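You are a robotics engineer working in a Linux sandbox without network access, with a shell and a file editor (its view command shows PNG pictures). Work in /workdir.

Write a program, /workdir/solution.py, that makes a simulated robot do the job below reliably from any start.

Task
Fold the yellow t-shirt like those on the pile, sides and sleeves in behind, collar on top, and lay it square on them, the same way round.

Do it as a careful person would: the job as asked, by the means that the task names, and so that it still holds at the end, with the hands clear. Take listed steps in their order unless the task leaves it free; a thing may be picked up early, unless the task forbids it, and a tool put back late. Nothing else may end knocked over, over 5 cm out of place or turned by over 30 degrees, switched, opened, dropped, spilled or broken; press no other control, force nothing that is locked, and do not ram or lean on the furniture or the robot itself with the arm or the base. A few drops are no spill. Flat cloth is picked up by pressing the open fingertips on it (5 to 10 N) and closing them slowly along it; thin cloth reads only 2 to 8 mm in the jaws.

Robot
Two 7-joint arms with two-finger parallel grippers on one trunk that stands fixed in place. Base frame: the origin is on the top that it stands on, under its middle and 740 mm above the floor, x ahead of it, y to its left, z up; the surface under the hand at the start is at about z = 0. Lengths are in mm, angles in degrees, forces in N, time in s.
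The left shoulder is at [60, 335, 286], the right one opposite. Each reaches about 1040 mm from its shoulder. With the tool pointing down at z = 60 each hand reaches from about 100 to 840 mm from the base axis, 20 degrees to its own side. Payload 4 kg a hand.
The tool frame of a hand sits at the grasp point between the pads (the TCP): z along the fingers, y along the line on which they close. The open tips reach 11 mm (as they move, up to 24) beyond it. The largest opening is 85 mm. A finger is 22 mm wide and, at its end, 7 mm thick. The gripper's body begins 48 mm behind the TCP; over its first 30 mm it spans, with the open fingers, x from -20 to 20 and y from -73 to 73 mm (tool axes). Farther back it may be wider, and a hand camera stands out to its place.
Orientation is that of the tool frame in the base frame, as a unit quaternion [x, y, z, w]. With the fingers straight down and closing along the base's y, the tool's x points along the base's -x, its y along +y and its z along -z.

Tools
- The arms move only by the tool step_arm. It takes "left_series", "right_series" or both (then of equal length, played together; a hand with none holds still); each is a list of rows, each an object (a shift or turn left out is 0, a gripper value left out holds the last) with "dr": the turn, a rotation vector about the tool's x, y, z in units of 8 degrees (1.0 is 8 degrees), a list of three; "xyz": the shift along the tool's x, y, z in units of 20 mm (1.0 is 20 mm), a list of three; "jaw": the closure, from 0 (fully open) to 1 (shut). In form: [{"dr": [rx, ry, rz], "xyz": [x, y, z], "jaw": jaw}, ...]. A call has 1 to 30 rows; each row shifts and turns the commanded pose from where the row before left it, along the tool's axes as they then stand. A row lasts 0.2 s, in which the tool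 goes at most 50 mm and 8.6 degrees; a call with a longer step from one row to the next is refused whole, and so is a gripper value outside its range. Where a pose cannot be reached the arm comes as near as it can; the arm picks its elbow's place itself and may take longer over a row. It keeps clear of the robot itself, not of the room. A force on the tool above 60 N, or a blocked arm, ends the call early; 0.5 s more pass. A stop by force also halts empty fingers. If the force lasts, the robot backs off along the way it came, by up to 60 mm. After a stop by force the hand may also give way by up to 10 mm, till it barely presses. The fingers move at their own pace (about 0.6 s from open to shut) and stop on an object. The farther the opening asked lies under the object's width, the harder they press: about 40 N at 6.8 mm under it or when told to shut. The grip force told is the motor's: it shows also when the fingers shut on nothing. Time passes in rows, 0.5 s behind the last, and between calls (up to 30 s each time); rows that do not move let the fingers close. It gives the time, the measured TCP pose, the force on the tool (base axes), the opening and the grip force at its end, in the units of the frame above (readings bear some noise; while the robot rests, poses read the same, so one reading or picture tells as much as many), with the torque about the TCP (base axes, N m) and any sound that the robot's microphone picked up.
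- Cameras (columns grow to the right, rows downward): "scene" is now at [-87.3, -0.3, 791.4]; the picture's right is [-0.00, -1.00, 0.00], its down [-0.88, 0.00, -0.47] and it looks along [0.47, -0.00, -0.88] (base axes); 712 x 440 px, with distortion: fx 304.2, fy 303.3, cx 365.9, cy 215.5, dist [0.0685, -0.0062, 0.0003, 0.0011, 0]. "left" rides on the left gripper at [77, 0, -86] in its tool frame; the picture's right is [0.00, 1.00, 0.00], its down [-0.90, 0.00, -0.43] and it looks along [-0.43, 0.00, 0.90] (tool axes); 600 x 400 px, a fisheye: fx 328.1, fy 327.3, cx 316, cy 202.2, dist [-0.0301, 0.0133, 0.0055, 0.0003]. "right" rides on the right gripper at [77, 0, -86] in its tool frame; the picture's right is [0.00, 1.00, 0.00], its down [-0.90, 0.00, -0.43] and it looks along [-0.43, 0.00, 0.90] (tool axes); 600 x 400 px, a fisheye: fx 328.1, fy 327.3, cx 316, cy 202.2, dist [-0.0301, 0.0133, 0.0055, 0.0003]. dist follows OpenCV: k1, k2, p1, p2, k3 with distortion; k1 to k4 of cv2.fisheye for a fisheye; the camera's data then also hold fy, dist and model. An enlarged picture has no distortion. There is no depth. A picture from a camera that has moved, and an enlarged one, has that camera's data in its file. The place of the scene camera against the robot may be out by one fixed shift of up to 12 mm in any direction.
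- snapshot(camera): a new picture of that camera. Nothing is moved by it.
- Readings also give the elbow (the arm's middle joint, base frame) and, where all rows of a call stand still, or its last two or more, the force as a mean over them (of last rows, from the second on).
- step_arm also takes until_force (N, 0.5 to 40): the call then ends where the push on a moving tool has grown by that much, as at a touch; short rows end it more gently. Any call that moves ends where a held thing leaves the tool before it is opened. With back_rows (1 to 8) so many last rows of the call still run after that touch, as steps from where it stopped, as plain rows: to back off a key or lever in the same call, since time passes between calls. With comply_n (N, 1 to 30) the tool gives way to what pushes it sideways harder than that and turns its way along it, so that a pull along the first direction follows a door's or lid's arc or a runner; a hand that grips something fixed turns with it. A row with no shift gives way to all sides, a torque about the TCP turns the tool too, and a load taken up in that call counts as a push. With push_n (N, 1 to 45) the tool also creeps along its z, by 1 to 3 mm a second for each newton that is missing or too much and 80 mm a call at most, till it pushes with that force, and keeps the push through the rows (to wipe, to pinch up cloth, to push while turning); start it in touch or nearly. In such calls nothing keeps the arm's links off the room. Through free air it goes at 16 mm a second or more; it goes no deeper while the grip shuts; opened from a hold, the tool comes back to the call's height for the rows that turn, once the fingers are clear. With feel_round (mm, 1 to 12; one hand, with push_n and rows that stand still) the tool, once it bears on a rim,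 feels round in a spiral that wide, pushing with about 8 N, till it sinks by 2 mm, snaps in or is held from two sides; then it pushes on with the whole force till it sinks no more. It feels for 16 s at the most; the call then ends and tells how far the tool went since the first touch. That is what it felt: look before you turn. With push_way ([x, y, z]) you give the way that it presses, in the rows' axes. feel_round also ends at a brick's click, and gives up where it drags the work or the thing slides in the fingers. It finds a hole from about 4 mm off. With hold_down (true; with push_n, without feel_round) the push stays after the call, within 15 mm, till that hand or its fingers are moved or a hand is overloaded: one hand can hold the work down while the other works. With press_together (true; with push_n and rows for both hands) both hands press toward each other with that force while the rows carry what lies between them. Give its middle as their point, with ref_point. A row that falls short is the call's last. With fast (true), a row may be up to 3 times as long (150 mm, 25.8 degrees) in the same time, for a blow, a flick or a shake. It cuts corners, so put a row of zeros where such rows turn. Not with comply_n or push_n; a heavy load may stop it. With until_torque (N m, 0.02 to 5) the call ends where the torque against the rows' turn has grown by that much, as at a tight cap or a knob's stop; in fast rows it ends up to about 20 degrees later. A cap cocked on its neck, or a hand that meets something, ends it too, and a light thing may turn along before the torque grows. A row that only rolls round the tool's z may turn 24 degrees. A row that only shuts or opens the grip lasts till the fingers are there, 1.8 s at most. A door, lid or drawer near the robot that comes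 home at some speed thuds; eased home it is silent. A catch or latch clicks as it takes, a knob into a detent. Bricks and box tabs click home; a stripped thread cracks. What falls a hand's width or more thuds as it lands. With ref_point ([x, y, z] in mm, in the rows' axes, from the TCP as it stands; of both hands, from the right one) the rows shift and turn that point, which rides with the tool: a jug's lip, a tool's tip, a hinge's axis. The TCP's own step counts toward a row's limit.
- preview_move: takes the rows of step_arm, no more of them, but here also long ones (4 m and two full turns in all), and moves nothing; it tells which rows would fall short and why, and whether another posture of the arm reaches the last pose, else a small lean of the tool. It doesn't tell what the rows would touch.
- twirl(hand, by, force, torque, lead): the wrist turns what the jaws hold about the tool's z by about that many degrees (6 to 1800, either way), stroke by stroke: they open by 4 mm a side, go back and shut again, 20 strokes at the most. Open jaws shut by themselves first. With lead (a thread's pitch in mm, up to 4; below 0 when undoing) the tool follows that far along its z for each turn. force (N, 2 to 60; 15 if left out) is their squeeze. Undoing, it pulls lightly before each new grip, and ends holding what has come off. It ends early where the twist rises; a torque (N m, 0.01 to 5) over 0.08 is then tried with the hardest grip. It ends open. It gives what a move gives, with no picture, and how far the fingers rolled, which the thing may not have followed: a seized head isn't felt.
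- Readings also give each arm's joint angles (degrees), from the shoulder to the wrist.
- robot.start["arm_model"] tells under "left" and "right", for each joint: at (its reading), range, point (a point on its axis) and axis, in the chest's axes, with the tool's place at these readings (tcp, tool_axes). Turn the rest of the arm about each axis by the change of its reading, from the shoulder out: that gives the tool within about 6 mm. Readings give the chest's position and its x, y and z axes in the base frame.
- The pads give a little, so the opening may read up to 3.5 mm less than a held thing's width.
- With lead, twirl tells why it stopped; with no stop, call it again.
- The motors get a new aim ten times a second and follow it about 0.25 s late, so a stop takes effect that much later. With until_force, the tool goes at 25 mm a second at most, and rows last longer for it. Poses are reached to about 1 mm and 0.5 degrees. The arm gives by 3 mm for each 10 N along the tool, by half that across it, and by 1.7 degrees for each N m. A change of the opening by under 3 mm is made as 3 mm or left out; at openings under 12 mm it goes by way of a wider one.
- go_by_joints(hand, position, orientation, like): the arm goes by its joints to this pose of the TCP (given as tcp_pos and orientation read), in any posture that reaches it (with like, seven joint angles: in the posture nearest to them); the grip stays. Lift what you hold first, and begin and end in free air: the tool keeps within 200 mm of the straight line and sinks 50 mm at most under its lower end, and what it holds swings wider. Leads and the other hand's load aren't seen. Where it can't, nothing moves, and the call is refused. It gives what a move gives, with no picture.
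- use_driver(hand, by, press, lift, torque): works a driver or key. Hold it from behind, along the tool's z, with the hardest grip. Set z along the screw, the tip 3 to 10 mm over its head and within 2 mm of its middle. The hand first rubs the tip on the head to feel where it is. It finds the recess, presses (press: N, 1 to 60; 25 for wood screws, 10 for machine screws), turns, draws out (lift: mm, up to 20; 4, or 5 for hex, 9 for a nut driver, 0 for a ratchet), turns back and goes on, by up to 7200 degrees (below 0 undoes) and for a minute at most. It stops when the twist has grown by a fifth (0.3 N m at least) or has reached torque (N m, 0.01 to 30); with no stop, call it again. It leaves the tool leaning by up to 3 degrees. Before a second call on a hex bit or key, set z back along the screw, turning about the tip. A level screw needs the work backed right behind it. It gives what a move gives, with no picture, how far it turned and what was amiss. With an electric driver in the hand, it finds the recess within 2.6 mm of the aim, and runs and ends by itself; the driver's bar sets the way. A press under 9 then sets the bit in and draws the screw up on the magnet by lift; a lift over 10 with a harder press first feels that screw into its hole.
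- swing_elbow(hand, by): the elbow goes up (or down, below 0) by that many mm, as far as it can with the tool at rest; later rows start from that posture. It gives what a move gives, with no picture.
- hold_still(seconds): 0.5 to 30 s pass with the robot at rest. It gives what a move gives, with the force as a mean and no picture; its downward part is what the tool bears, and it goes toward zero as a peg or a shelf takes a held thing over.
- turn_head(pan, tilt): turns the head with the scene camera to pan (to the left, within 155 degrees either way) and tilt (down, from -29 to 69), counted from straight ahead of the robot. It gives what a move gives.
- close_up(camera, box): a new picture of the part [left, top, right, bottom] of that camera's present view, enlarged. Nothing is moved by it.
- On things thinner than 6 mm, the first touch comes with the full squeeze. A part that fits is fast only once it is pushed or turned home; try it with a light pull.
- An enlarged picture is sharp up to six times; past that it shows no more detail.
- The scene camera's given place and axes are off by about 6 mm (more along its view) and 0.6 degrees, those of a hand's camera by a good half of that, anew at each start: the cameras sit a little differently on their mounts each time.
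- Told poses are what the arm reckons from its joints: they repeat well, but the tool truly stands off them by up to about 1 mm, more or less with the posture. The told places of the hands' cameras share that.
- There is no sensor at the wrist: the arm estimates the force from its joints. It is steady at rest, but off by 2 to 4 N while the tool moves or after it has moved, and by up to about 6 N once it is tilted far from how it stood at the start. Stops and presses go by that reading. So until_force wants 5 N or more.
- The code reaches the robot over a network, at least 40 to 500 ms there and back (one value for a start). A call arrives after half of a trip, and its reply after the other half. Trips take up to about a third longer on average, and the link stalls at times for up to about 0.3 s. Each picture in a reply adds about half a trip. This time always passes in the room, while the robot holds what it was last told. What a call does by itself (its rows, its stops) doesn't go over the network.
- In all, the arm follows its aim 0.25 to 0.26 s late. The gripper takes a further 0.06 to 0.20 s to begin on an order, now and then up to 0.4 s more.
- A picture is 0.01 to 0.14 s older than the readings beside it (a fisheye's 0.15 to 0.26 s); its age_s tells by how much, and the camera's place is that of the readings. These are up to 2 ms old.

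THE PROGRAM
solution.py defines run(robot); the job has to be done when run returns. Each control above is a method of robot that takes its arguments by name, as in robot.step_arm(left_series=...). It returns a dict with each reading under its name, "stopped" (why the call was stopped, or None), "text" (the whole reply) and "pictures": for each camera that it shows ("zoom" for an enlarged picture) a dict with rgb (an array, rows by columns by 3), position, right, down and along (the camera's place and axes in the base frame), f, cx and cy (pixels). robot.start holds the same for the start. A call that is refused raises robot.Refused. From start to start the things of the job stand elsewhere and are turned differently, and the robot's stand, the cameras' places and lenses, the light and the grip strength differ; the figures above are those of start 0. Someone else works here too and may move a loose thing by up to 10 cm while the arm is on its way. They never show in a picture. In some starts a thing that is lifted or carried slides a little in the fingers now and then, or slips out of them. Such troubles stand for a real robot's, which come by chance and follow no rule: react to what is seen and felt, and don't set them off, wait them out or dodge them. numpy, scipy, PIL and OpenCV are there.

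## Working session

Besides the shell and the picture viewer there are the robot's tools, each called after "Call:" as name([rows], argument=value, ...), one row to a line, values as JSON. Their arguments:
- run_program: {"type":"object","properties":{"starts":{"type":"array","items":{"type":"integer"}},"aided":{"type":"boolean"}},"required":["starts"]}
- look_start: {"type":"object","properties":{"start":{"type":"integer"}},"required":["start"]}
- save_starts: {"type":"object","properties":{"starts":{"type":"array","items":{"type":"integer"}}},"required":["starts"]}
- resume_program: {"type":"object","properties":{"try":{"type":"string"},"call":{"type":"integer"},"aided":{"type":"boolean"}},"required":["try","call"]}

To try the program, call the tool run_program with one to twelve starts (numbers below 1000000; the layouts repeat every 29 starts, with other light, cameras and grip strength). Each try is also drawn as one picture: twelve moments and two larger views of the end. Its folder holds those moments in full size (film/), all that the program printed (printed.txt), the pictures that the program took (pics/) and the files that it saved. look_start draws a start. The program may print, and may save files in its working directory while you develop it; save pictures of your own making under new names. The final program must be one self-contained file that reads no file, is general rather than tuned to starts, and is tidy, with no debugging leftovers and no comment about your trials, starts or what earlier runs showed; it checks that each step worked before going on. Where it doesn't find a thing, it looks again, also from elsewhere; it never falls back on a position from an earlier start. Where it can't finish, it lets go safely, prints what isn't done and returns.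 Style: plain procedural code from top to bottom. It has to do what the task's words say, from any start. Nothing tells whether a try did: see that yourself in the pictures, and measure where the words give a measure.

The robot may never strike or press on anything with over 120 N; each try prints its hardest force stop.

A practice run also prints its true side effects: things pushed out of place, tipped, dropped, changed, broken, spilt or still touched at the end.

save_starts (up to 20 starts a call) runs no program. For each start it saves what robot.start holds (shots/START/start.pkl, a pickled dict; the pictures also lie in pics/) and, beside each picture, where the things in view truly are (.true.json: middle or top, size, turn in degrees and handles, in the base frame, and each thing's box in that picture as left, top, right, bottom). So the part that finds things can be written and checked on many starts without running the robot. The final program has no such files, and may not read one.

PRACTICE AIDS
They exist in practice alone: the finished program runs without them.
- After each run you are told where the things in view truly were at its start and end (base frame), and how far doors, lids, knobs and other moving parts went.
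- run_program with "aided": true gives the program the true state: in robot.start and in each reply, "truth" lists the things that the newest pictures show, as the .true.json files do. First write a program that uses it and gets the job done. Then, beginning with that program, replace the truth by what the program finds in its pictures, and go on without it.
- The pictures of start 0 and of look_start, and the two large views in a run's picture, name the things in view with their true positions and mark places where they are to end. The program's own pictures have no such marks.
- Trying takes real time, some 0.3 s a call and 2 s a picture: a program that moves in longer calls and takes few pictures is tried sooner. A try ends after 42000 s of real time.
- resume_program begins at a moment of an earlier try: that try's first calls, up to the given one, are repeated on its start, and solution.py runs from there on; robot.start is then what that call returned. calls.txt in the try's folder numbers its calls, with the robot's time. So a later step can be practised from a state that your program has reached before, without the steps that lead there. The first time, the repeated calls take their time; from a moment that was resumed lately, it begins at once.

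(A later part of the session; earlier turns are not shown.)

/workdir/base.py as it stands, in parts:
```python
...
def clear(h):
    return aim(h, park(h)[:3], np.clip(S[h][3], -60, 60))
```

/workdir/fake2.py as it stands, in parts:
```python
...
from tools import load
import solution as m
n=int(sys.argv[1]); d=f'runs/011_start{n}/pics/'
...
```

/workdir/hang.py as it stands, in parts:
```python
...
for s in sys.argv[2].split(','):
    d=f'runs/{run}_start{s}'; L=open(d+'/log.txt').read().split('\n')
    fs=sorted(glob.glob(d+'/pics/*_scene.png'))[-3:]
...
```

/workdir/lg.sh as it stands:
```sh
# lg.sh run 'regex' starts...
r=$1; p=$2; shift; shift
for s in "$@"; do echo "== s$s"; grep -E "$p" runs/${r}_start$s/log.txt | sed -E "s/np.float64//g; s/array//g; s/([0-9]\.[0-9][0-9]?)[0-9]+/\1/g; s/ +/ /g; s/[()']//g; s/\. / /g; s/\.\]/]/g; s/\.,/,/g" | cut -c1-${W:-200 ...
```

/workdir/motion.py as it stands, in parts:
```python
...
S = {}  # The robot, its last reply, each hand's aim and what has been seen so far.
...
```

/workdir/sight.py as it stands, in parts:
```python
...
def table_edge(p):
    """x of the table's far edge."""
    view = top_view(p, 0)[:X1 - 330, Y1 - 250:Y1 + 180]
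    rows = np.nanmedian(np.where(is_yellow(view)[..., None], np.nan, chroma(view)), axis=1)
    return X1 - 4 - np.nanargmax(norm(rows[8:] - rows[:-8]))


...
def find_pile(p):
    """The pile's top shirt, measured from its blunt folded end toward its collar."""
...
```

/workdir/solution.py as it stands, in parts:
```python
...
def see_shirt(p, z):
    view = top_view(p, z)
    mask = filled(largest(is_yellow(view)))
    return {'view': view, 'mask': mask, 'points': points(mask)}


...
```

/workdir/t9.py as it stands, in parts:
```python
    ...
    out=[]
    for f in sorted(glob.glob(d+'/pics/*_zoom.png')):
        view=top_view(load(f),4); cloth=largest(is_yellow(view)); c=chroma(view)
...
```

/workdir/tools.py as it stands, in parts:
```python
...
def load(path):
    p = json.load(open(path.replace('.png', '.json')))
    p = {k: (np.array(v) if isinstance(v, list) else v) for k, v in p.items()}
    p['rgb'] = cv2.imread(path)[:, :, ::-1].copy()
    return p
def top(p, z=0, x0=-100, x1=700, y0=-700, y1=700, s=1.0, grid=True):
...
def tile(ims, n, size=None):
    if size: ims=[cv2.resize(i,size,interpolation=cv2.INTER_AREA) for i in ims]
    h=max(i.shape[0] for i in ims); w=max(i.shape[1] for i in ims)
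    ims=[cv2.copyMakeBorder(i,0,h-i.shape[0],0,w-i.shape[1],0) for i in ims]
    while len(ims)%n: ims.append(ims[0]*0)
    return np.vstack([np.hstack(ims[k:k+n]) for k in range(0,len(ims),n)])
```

```bash
cd /workdir && cat > fin.py <<'E'
"""fin.py run: final views against the pile's true outline"""
import sys,re,ast
from tools import *
run=sys.argv[1]; ims=[]
ds=sorted(glob.glob(f'runs/{run}_start*'),key=lambda d:int(d.split('start')[1]))
if len(sys.argv)>2: ds=[f'runs/{run}_start{n}' for n in sys.argv[2].split(',')]
for d in ds:
    n=int(d.split('start')[1])
    c=np.array([t for t in json.load(open(f'shots/{n%29}/pics/000_scene.true.json'))['things'] if 'red' in t['name']][0]['centre'][:2]) if n%29 not in(14,26) else {14:np.array([345,-381]),26:np.array([295,-431])}[n%29]
    p=load(sorted(glob.glob(d+'/pics/*_right.png'))[-1]); s=1.1
    im=top(p,z=58,x0=c[0]-160,x1=c[0]+165,y0=c[1]-140,y1=c[1]+140,s=s,grid=False)
    for m,col in ((0,(255,0,0)),(25,(0,0,255))):
        cv2.rectangle(im,(int((140-94.5-m)*s),int((165-114.5-m)*s)),(int((140+94.5+m)*s),int((165+114.5+m)*s)),col,1)
    cv2.putText(im,d[5:],(4,14),0,.5,(255,255,255),1)
    z=top(load(sorted(glob.glob(d+'/pics/*_zoom.png'))[-1]),z=58,x0=c[0]-160,x1=c[0]+165,y0=c[1]-140,y1=c[1]+140,s=s,grid=False)
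    ims.append(np.hstack([im,z]))
cv2.imwrite('v/a.jpg',tile(ims,3),[1,88])
E
python fin.py 012; W=170 sh lg.sh 012 '^[0-9]+ \{|^fit|^final|TROUBLE|OFF|RAISE|REFUSED' 35 37 39 40 42 43 45 46 48 49 50 52; W=200 sh lg.sh 012 '^chosen' 35 37 39 40 42 43 45 46 48 49 50 52 | awk '{printf "%s ", $2} END {print ""}'
```

```text
== s35
8 {gap: 36, bend: 10, end: 20, mirror: False, spoil: None}
fit 19.37 False
fit 13.43 False
fit 4.49 False
final 4.31 False [20.9 25 1.9 7.4] True
== s37
15 {gap: 36, bend: 10, end: 20, mirror: True, spoil: None}
fit -3.61 False
final -3.61 False [ 4 3.7 3.1 15.4] True
== s39
16 {gap: 36, bend: 10, end: 20, mirror: True, spoil: None}
fit 1.74 False
final 2.25 False [-0.4 16.8 -5 25 ] True
== s40
21 {gap: 36, bend: 10, end: 20, mirror: True, spoil: up}
 OFF 106 11 None t: 177.4 | left_tcp_pos: [194.6, 54.6, 56.6] | left_orientation: [1.0, 0.01, 0.00, -0.00] | left_wrist_force: [-2.3, -0.2, -1.9] | left_wrist_torque: [-0
 RAISE right
 RAISE left
TROUBLE spoiled at up
TROUBLE the fingers did not catch the cloth
 OFF 105 11 None t: 701.0 | left_tcp_pos: [202.4, 52.5, 58.4] | left_orientation: [1.0, 0.01, 0.00, 0.0] | left_wrist_force: [-0.8, -1.3, -1.5] | left_wrist_torque: [0.2,
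 RAISE right
 RAISE left
fit 1.02 False
final 1.53 False [ 1.9 9.9 1 27.6] True
== s42
20 {gap: 36, bend: 10, end: 20, mirror: False, spoil: strip}
TROUBLE spoiled at strip
 OFF 110 14 None t: 511.8 | left_tcp_pos: [190.5, -11.6, 53.4] | left_orientation: [1.0, -0.00, 0.02, -0.00] | left_wrist_force: [0.6, -0.7, -0.1] | left_wrist_torque: [0
 RAISE right
 RAISE left
fit 11.13 False
final 10.83 False [-0.1 8.4 -4.4 16 ] True
== s43
8 {gap: 36, bend: 10, end: 20, mirror: False, spoil: None}
TROUBLE the fingers did not catch the cloth
fit 13.11 False
fit 8.52 False
final 7.70 False [ 3.5 24.4 5.1 11.4] True
== s45
13 {gap: 36, bend: 10, end: 20, mirror: True, spoil: None}
fit -4.14 False
final -3.69 False [ 7.1 12 -3.3 19.4] True
== s46
14 {gap: 44, bend: 14, end: 24, mirror: False, spoil: None}
fit 5.46 False
final 4.66 False [ 4.3 7.7 13.9 -10.6] True
== s48
12 {gap: 36, bend: 10, end: 20, mirror: True, spoil: None}
fit -2.38 False
final -1.91 False [ 7.3 15.4 5.6 20.1] True
== s49
16 {gap: 36, bend: 10, end: 20, mirror: True, spoil: None}
fit 3.48 False
final 3.29 False [ 2.7 23.3 12.4 10 ] True
== s50
11 {gap: 36, bend: 10, end: 20, mirror: False, spoil: None}
fit 10.97 False
final 11.55 False [-2.7 16.7 -9.8 10 ] True
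== s52
19 {gap: 44, bend: 14, end: 24, mirror: True, spoil: hang}
TROUBLE spoiled at hang
fit 2.09 False
final 1.52 False [ 1.7 9.1 -5.5 14.8] True
s35 ends side hem side hem s37 ends side hem s39 ends side hem s40 ends side hem ends ends ends ends ends side hem side hem side hem s42 ends side hem ends hem ends hem side side hem s43 ends side hem s45 ends side hem s46 ends side hem s48 ends side hem s49 ends side hem s50 ends side hem s52 ends side hem ends hem side hem side hem side hem Traceback (most recent call last):
  File "/workdir/fin.py", line 9, in <module>
    c=np.array([t for t in json.load(open(f'shots/{n%29}/pics/000_scene.true.json'))['things'] if 'red' in t['name']][0]['centre'][:2]) if n%29 not in(14,26) else {14:np.array([345,-381]),26:np.array([295,-431])}[n%29]
               ~~~~~~~~~~~~~~~~~~~~~~~~~~~~~~~~~~~~~~~~~~~~~~~~~~~~~~~~~~~~~~~~~~~~~~~~~~~~~~~~~~~~~~~~~~~~~~~~~~~~~~^^^
IndexError: list index out of range
```

View /workdir/v/a.jpg

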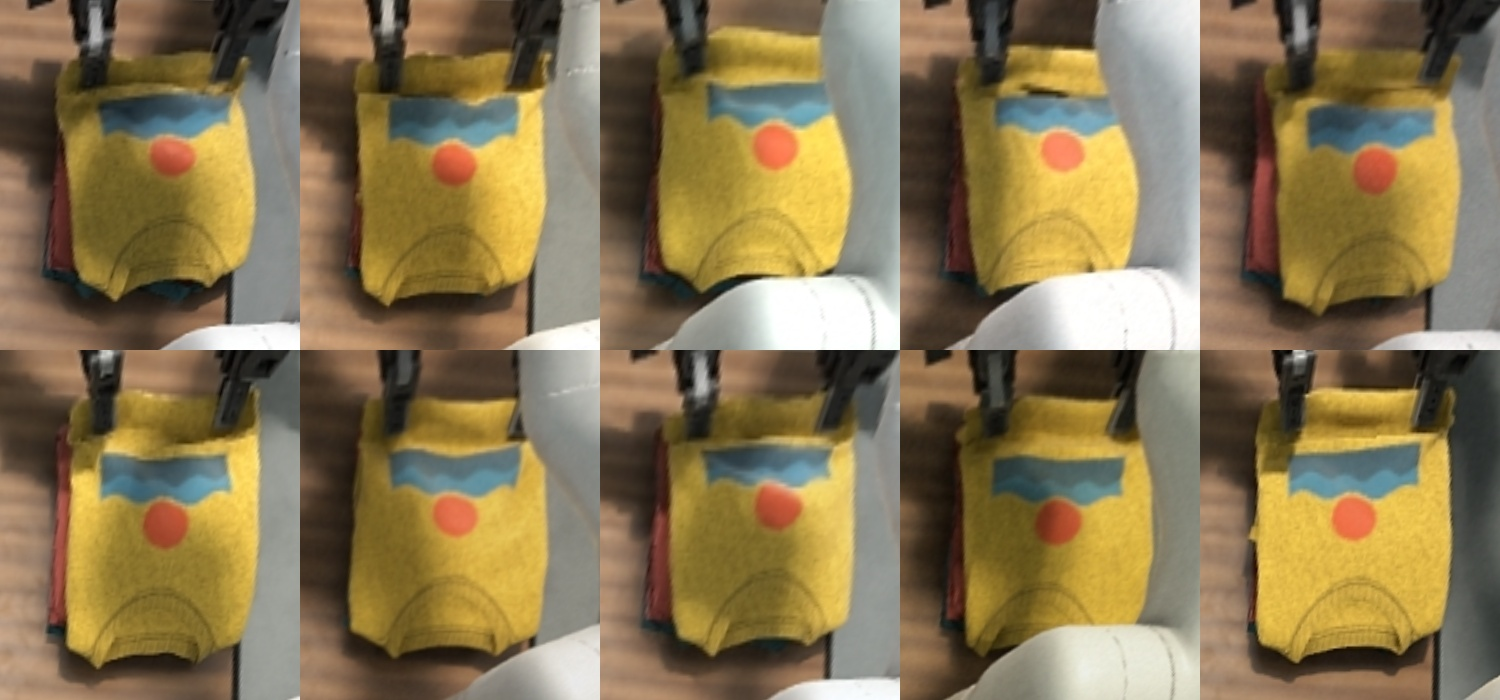

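```bash
cd /workdir && python - <<'E'
s=open('fin.py').read().split('\n')
i=[k for k,l in enumerate(s) if l.strip().startswith('c=np.array')][0]
s[i]='''    m.S.clear(); m.S['pile sizes']=[]; p0=load(sorted(glob.glob(d+'/pics/*_scene.png'))[1]); m.S['edge']=m.table_edge(p0); o=m.find_pile(p0)['origin']-[110,0]
    c=np.array([345,-381])+50*np.round((o-[345,-381])/50)'''
s.insert(3,'import solution as m')
open('fin.py','w').write('\n'.join(s).replace('for m,col','for g,col').replace('-m)*s','-g)*s').replace('+m)*s','+g)*s'))
E
python fin.py 012
```

```text
(no output)
```

View /workdir/v/a.jpg

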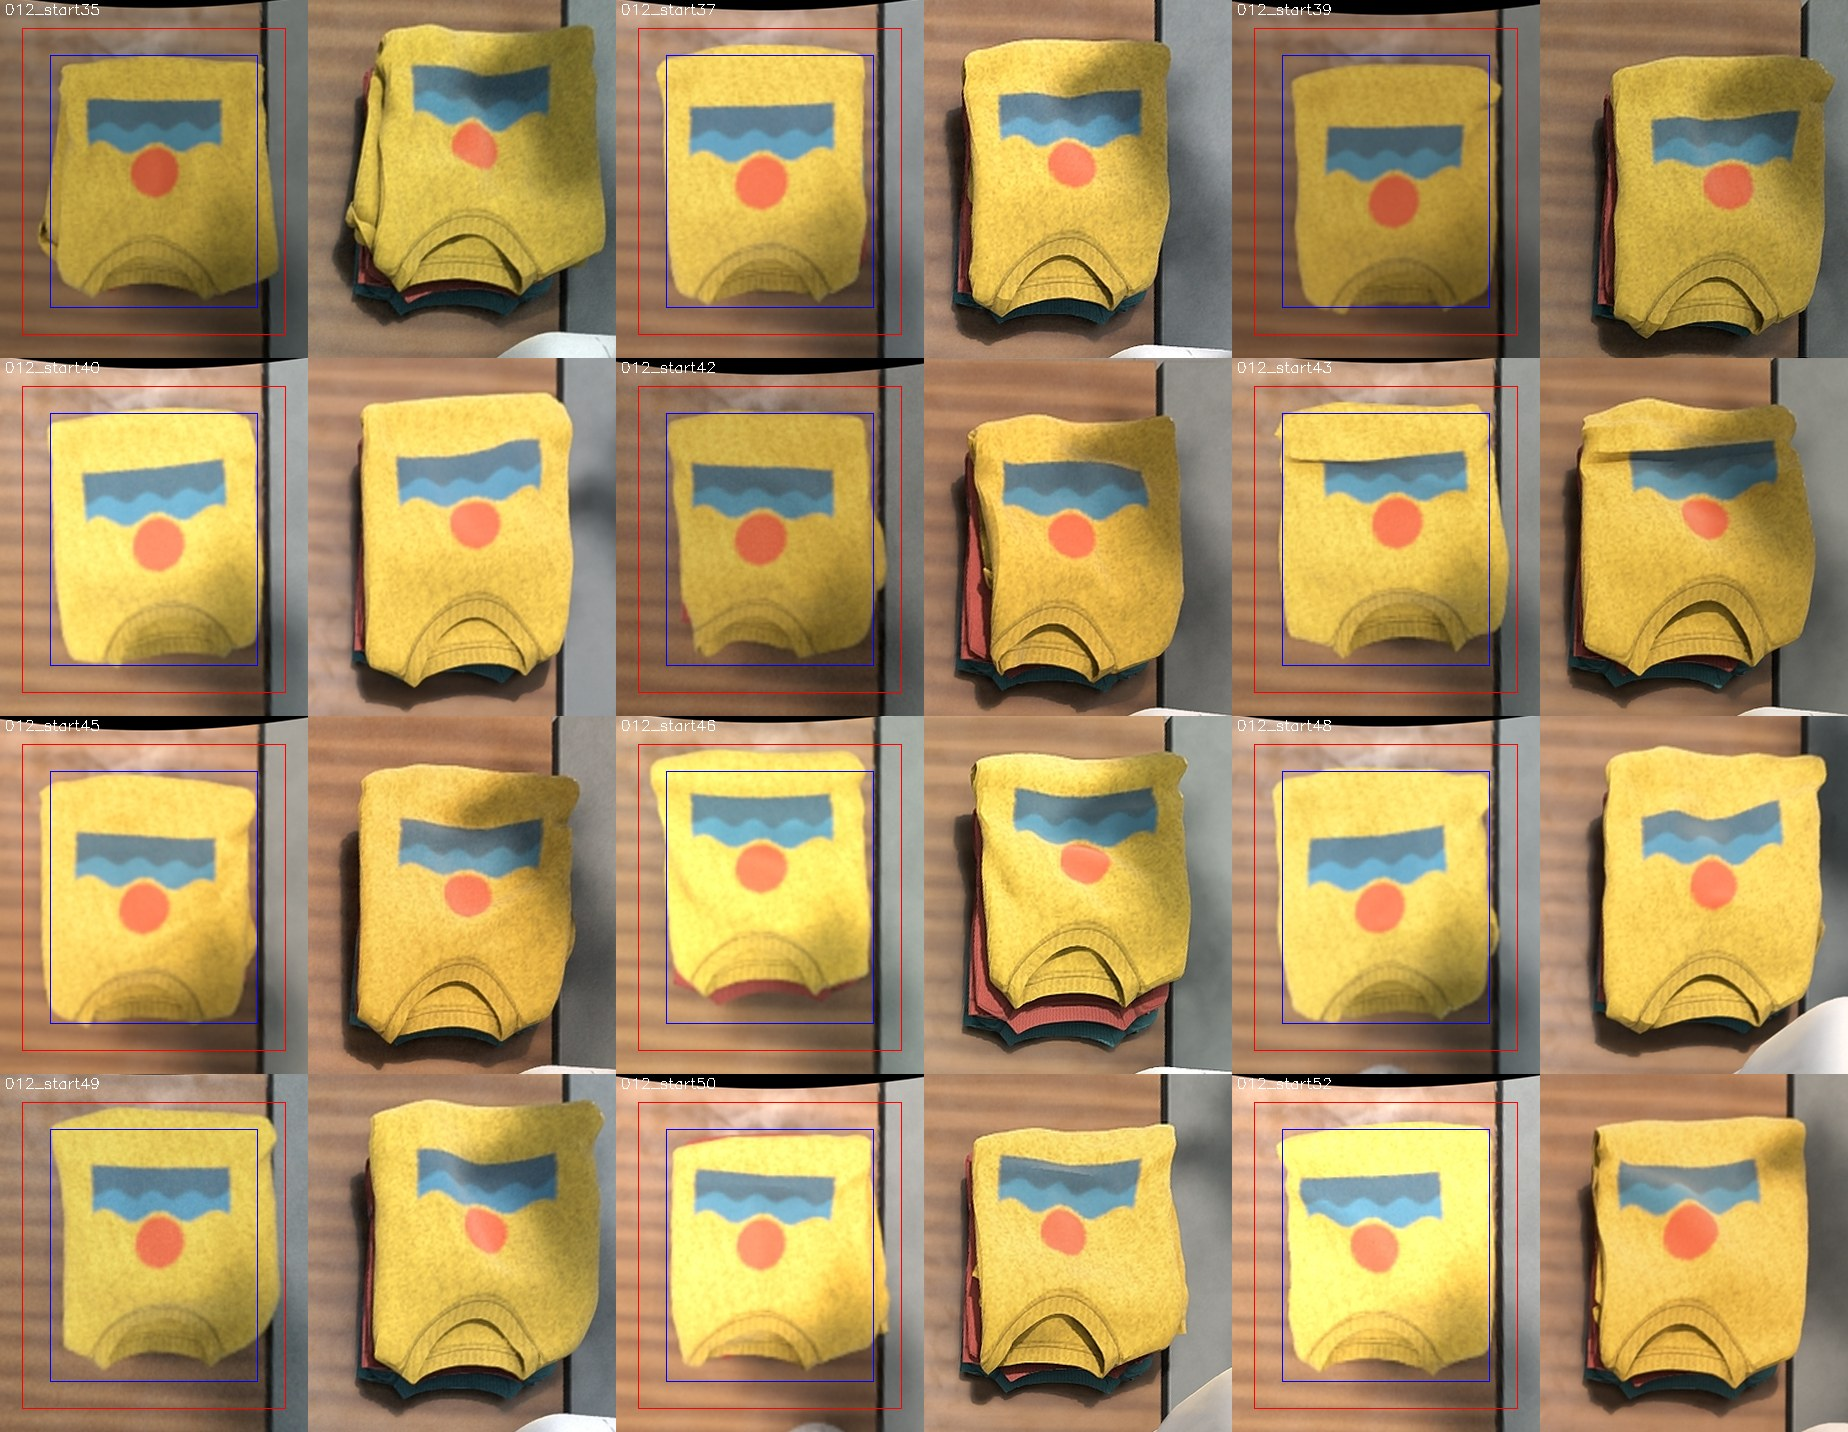

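```bash
cd /workdir && cat > last.py <<'E'
"""last.py run starts: flat, one side, strip, bundle of the last pass"""
import sys,re
from tools import *
import solution as m
run=sys.argv[1]; ims=[]; kinds=sys.argv[3] if len(sys.argv)>3 else '0124'; sc=float(sys.argv[4]) if len(sys.argv)>4 else .62
for s in sys.argv[2].split(','):
    d=f'runs/{run}_start{s}'; zs=sorted(glob.glob(d+'/pics/*_zoom.png'))
    k=len(zs)-1
    while m.see_shirt(load(zs[k]),4)['points'][:,1].mean()<-200: k-=1
    for j in kinds:
        p=load(zs[k-4+int(j)]); y=m.see_shirt(p,4)['points'][:,1].mean(); w=250 if j=='0' else 170 if j=='1' else 125
        im=top(p,z=8,x0=90 if j!='4' else 300,x1=610,y0=y-w,y1=y+w,s=sc,grid=False)
        cv2.putText(im,f's{s}',(4,14),0,.5,(255,255,255),1); ims.append(im)
H=max(i.shape[0] for i in ims); ims=[cv2.copyMakeBorder(i,0,H-i.shape[0],0,2,0) for i in ims]
n=len(kinds); rows=[np.hstack(ims[i:i+n]) for i in range(0,len(ims),n)]
cv2.imwrite('v/a.jpg',tile(rows,int(sys.argv[5]) if len(sys.argv)>5 else 2),[1,88])
E
python last.py 012 35,43,42,50,48,45,46,37 0124 0.7
```

```text
(no output)
```

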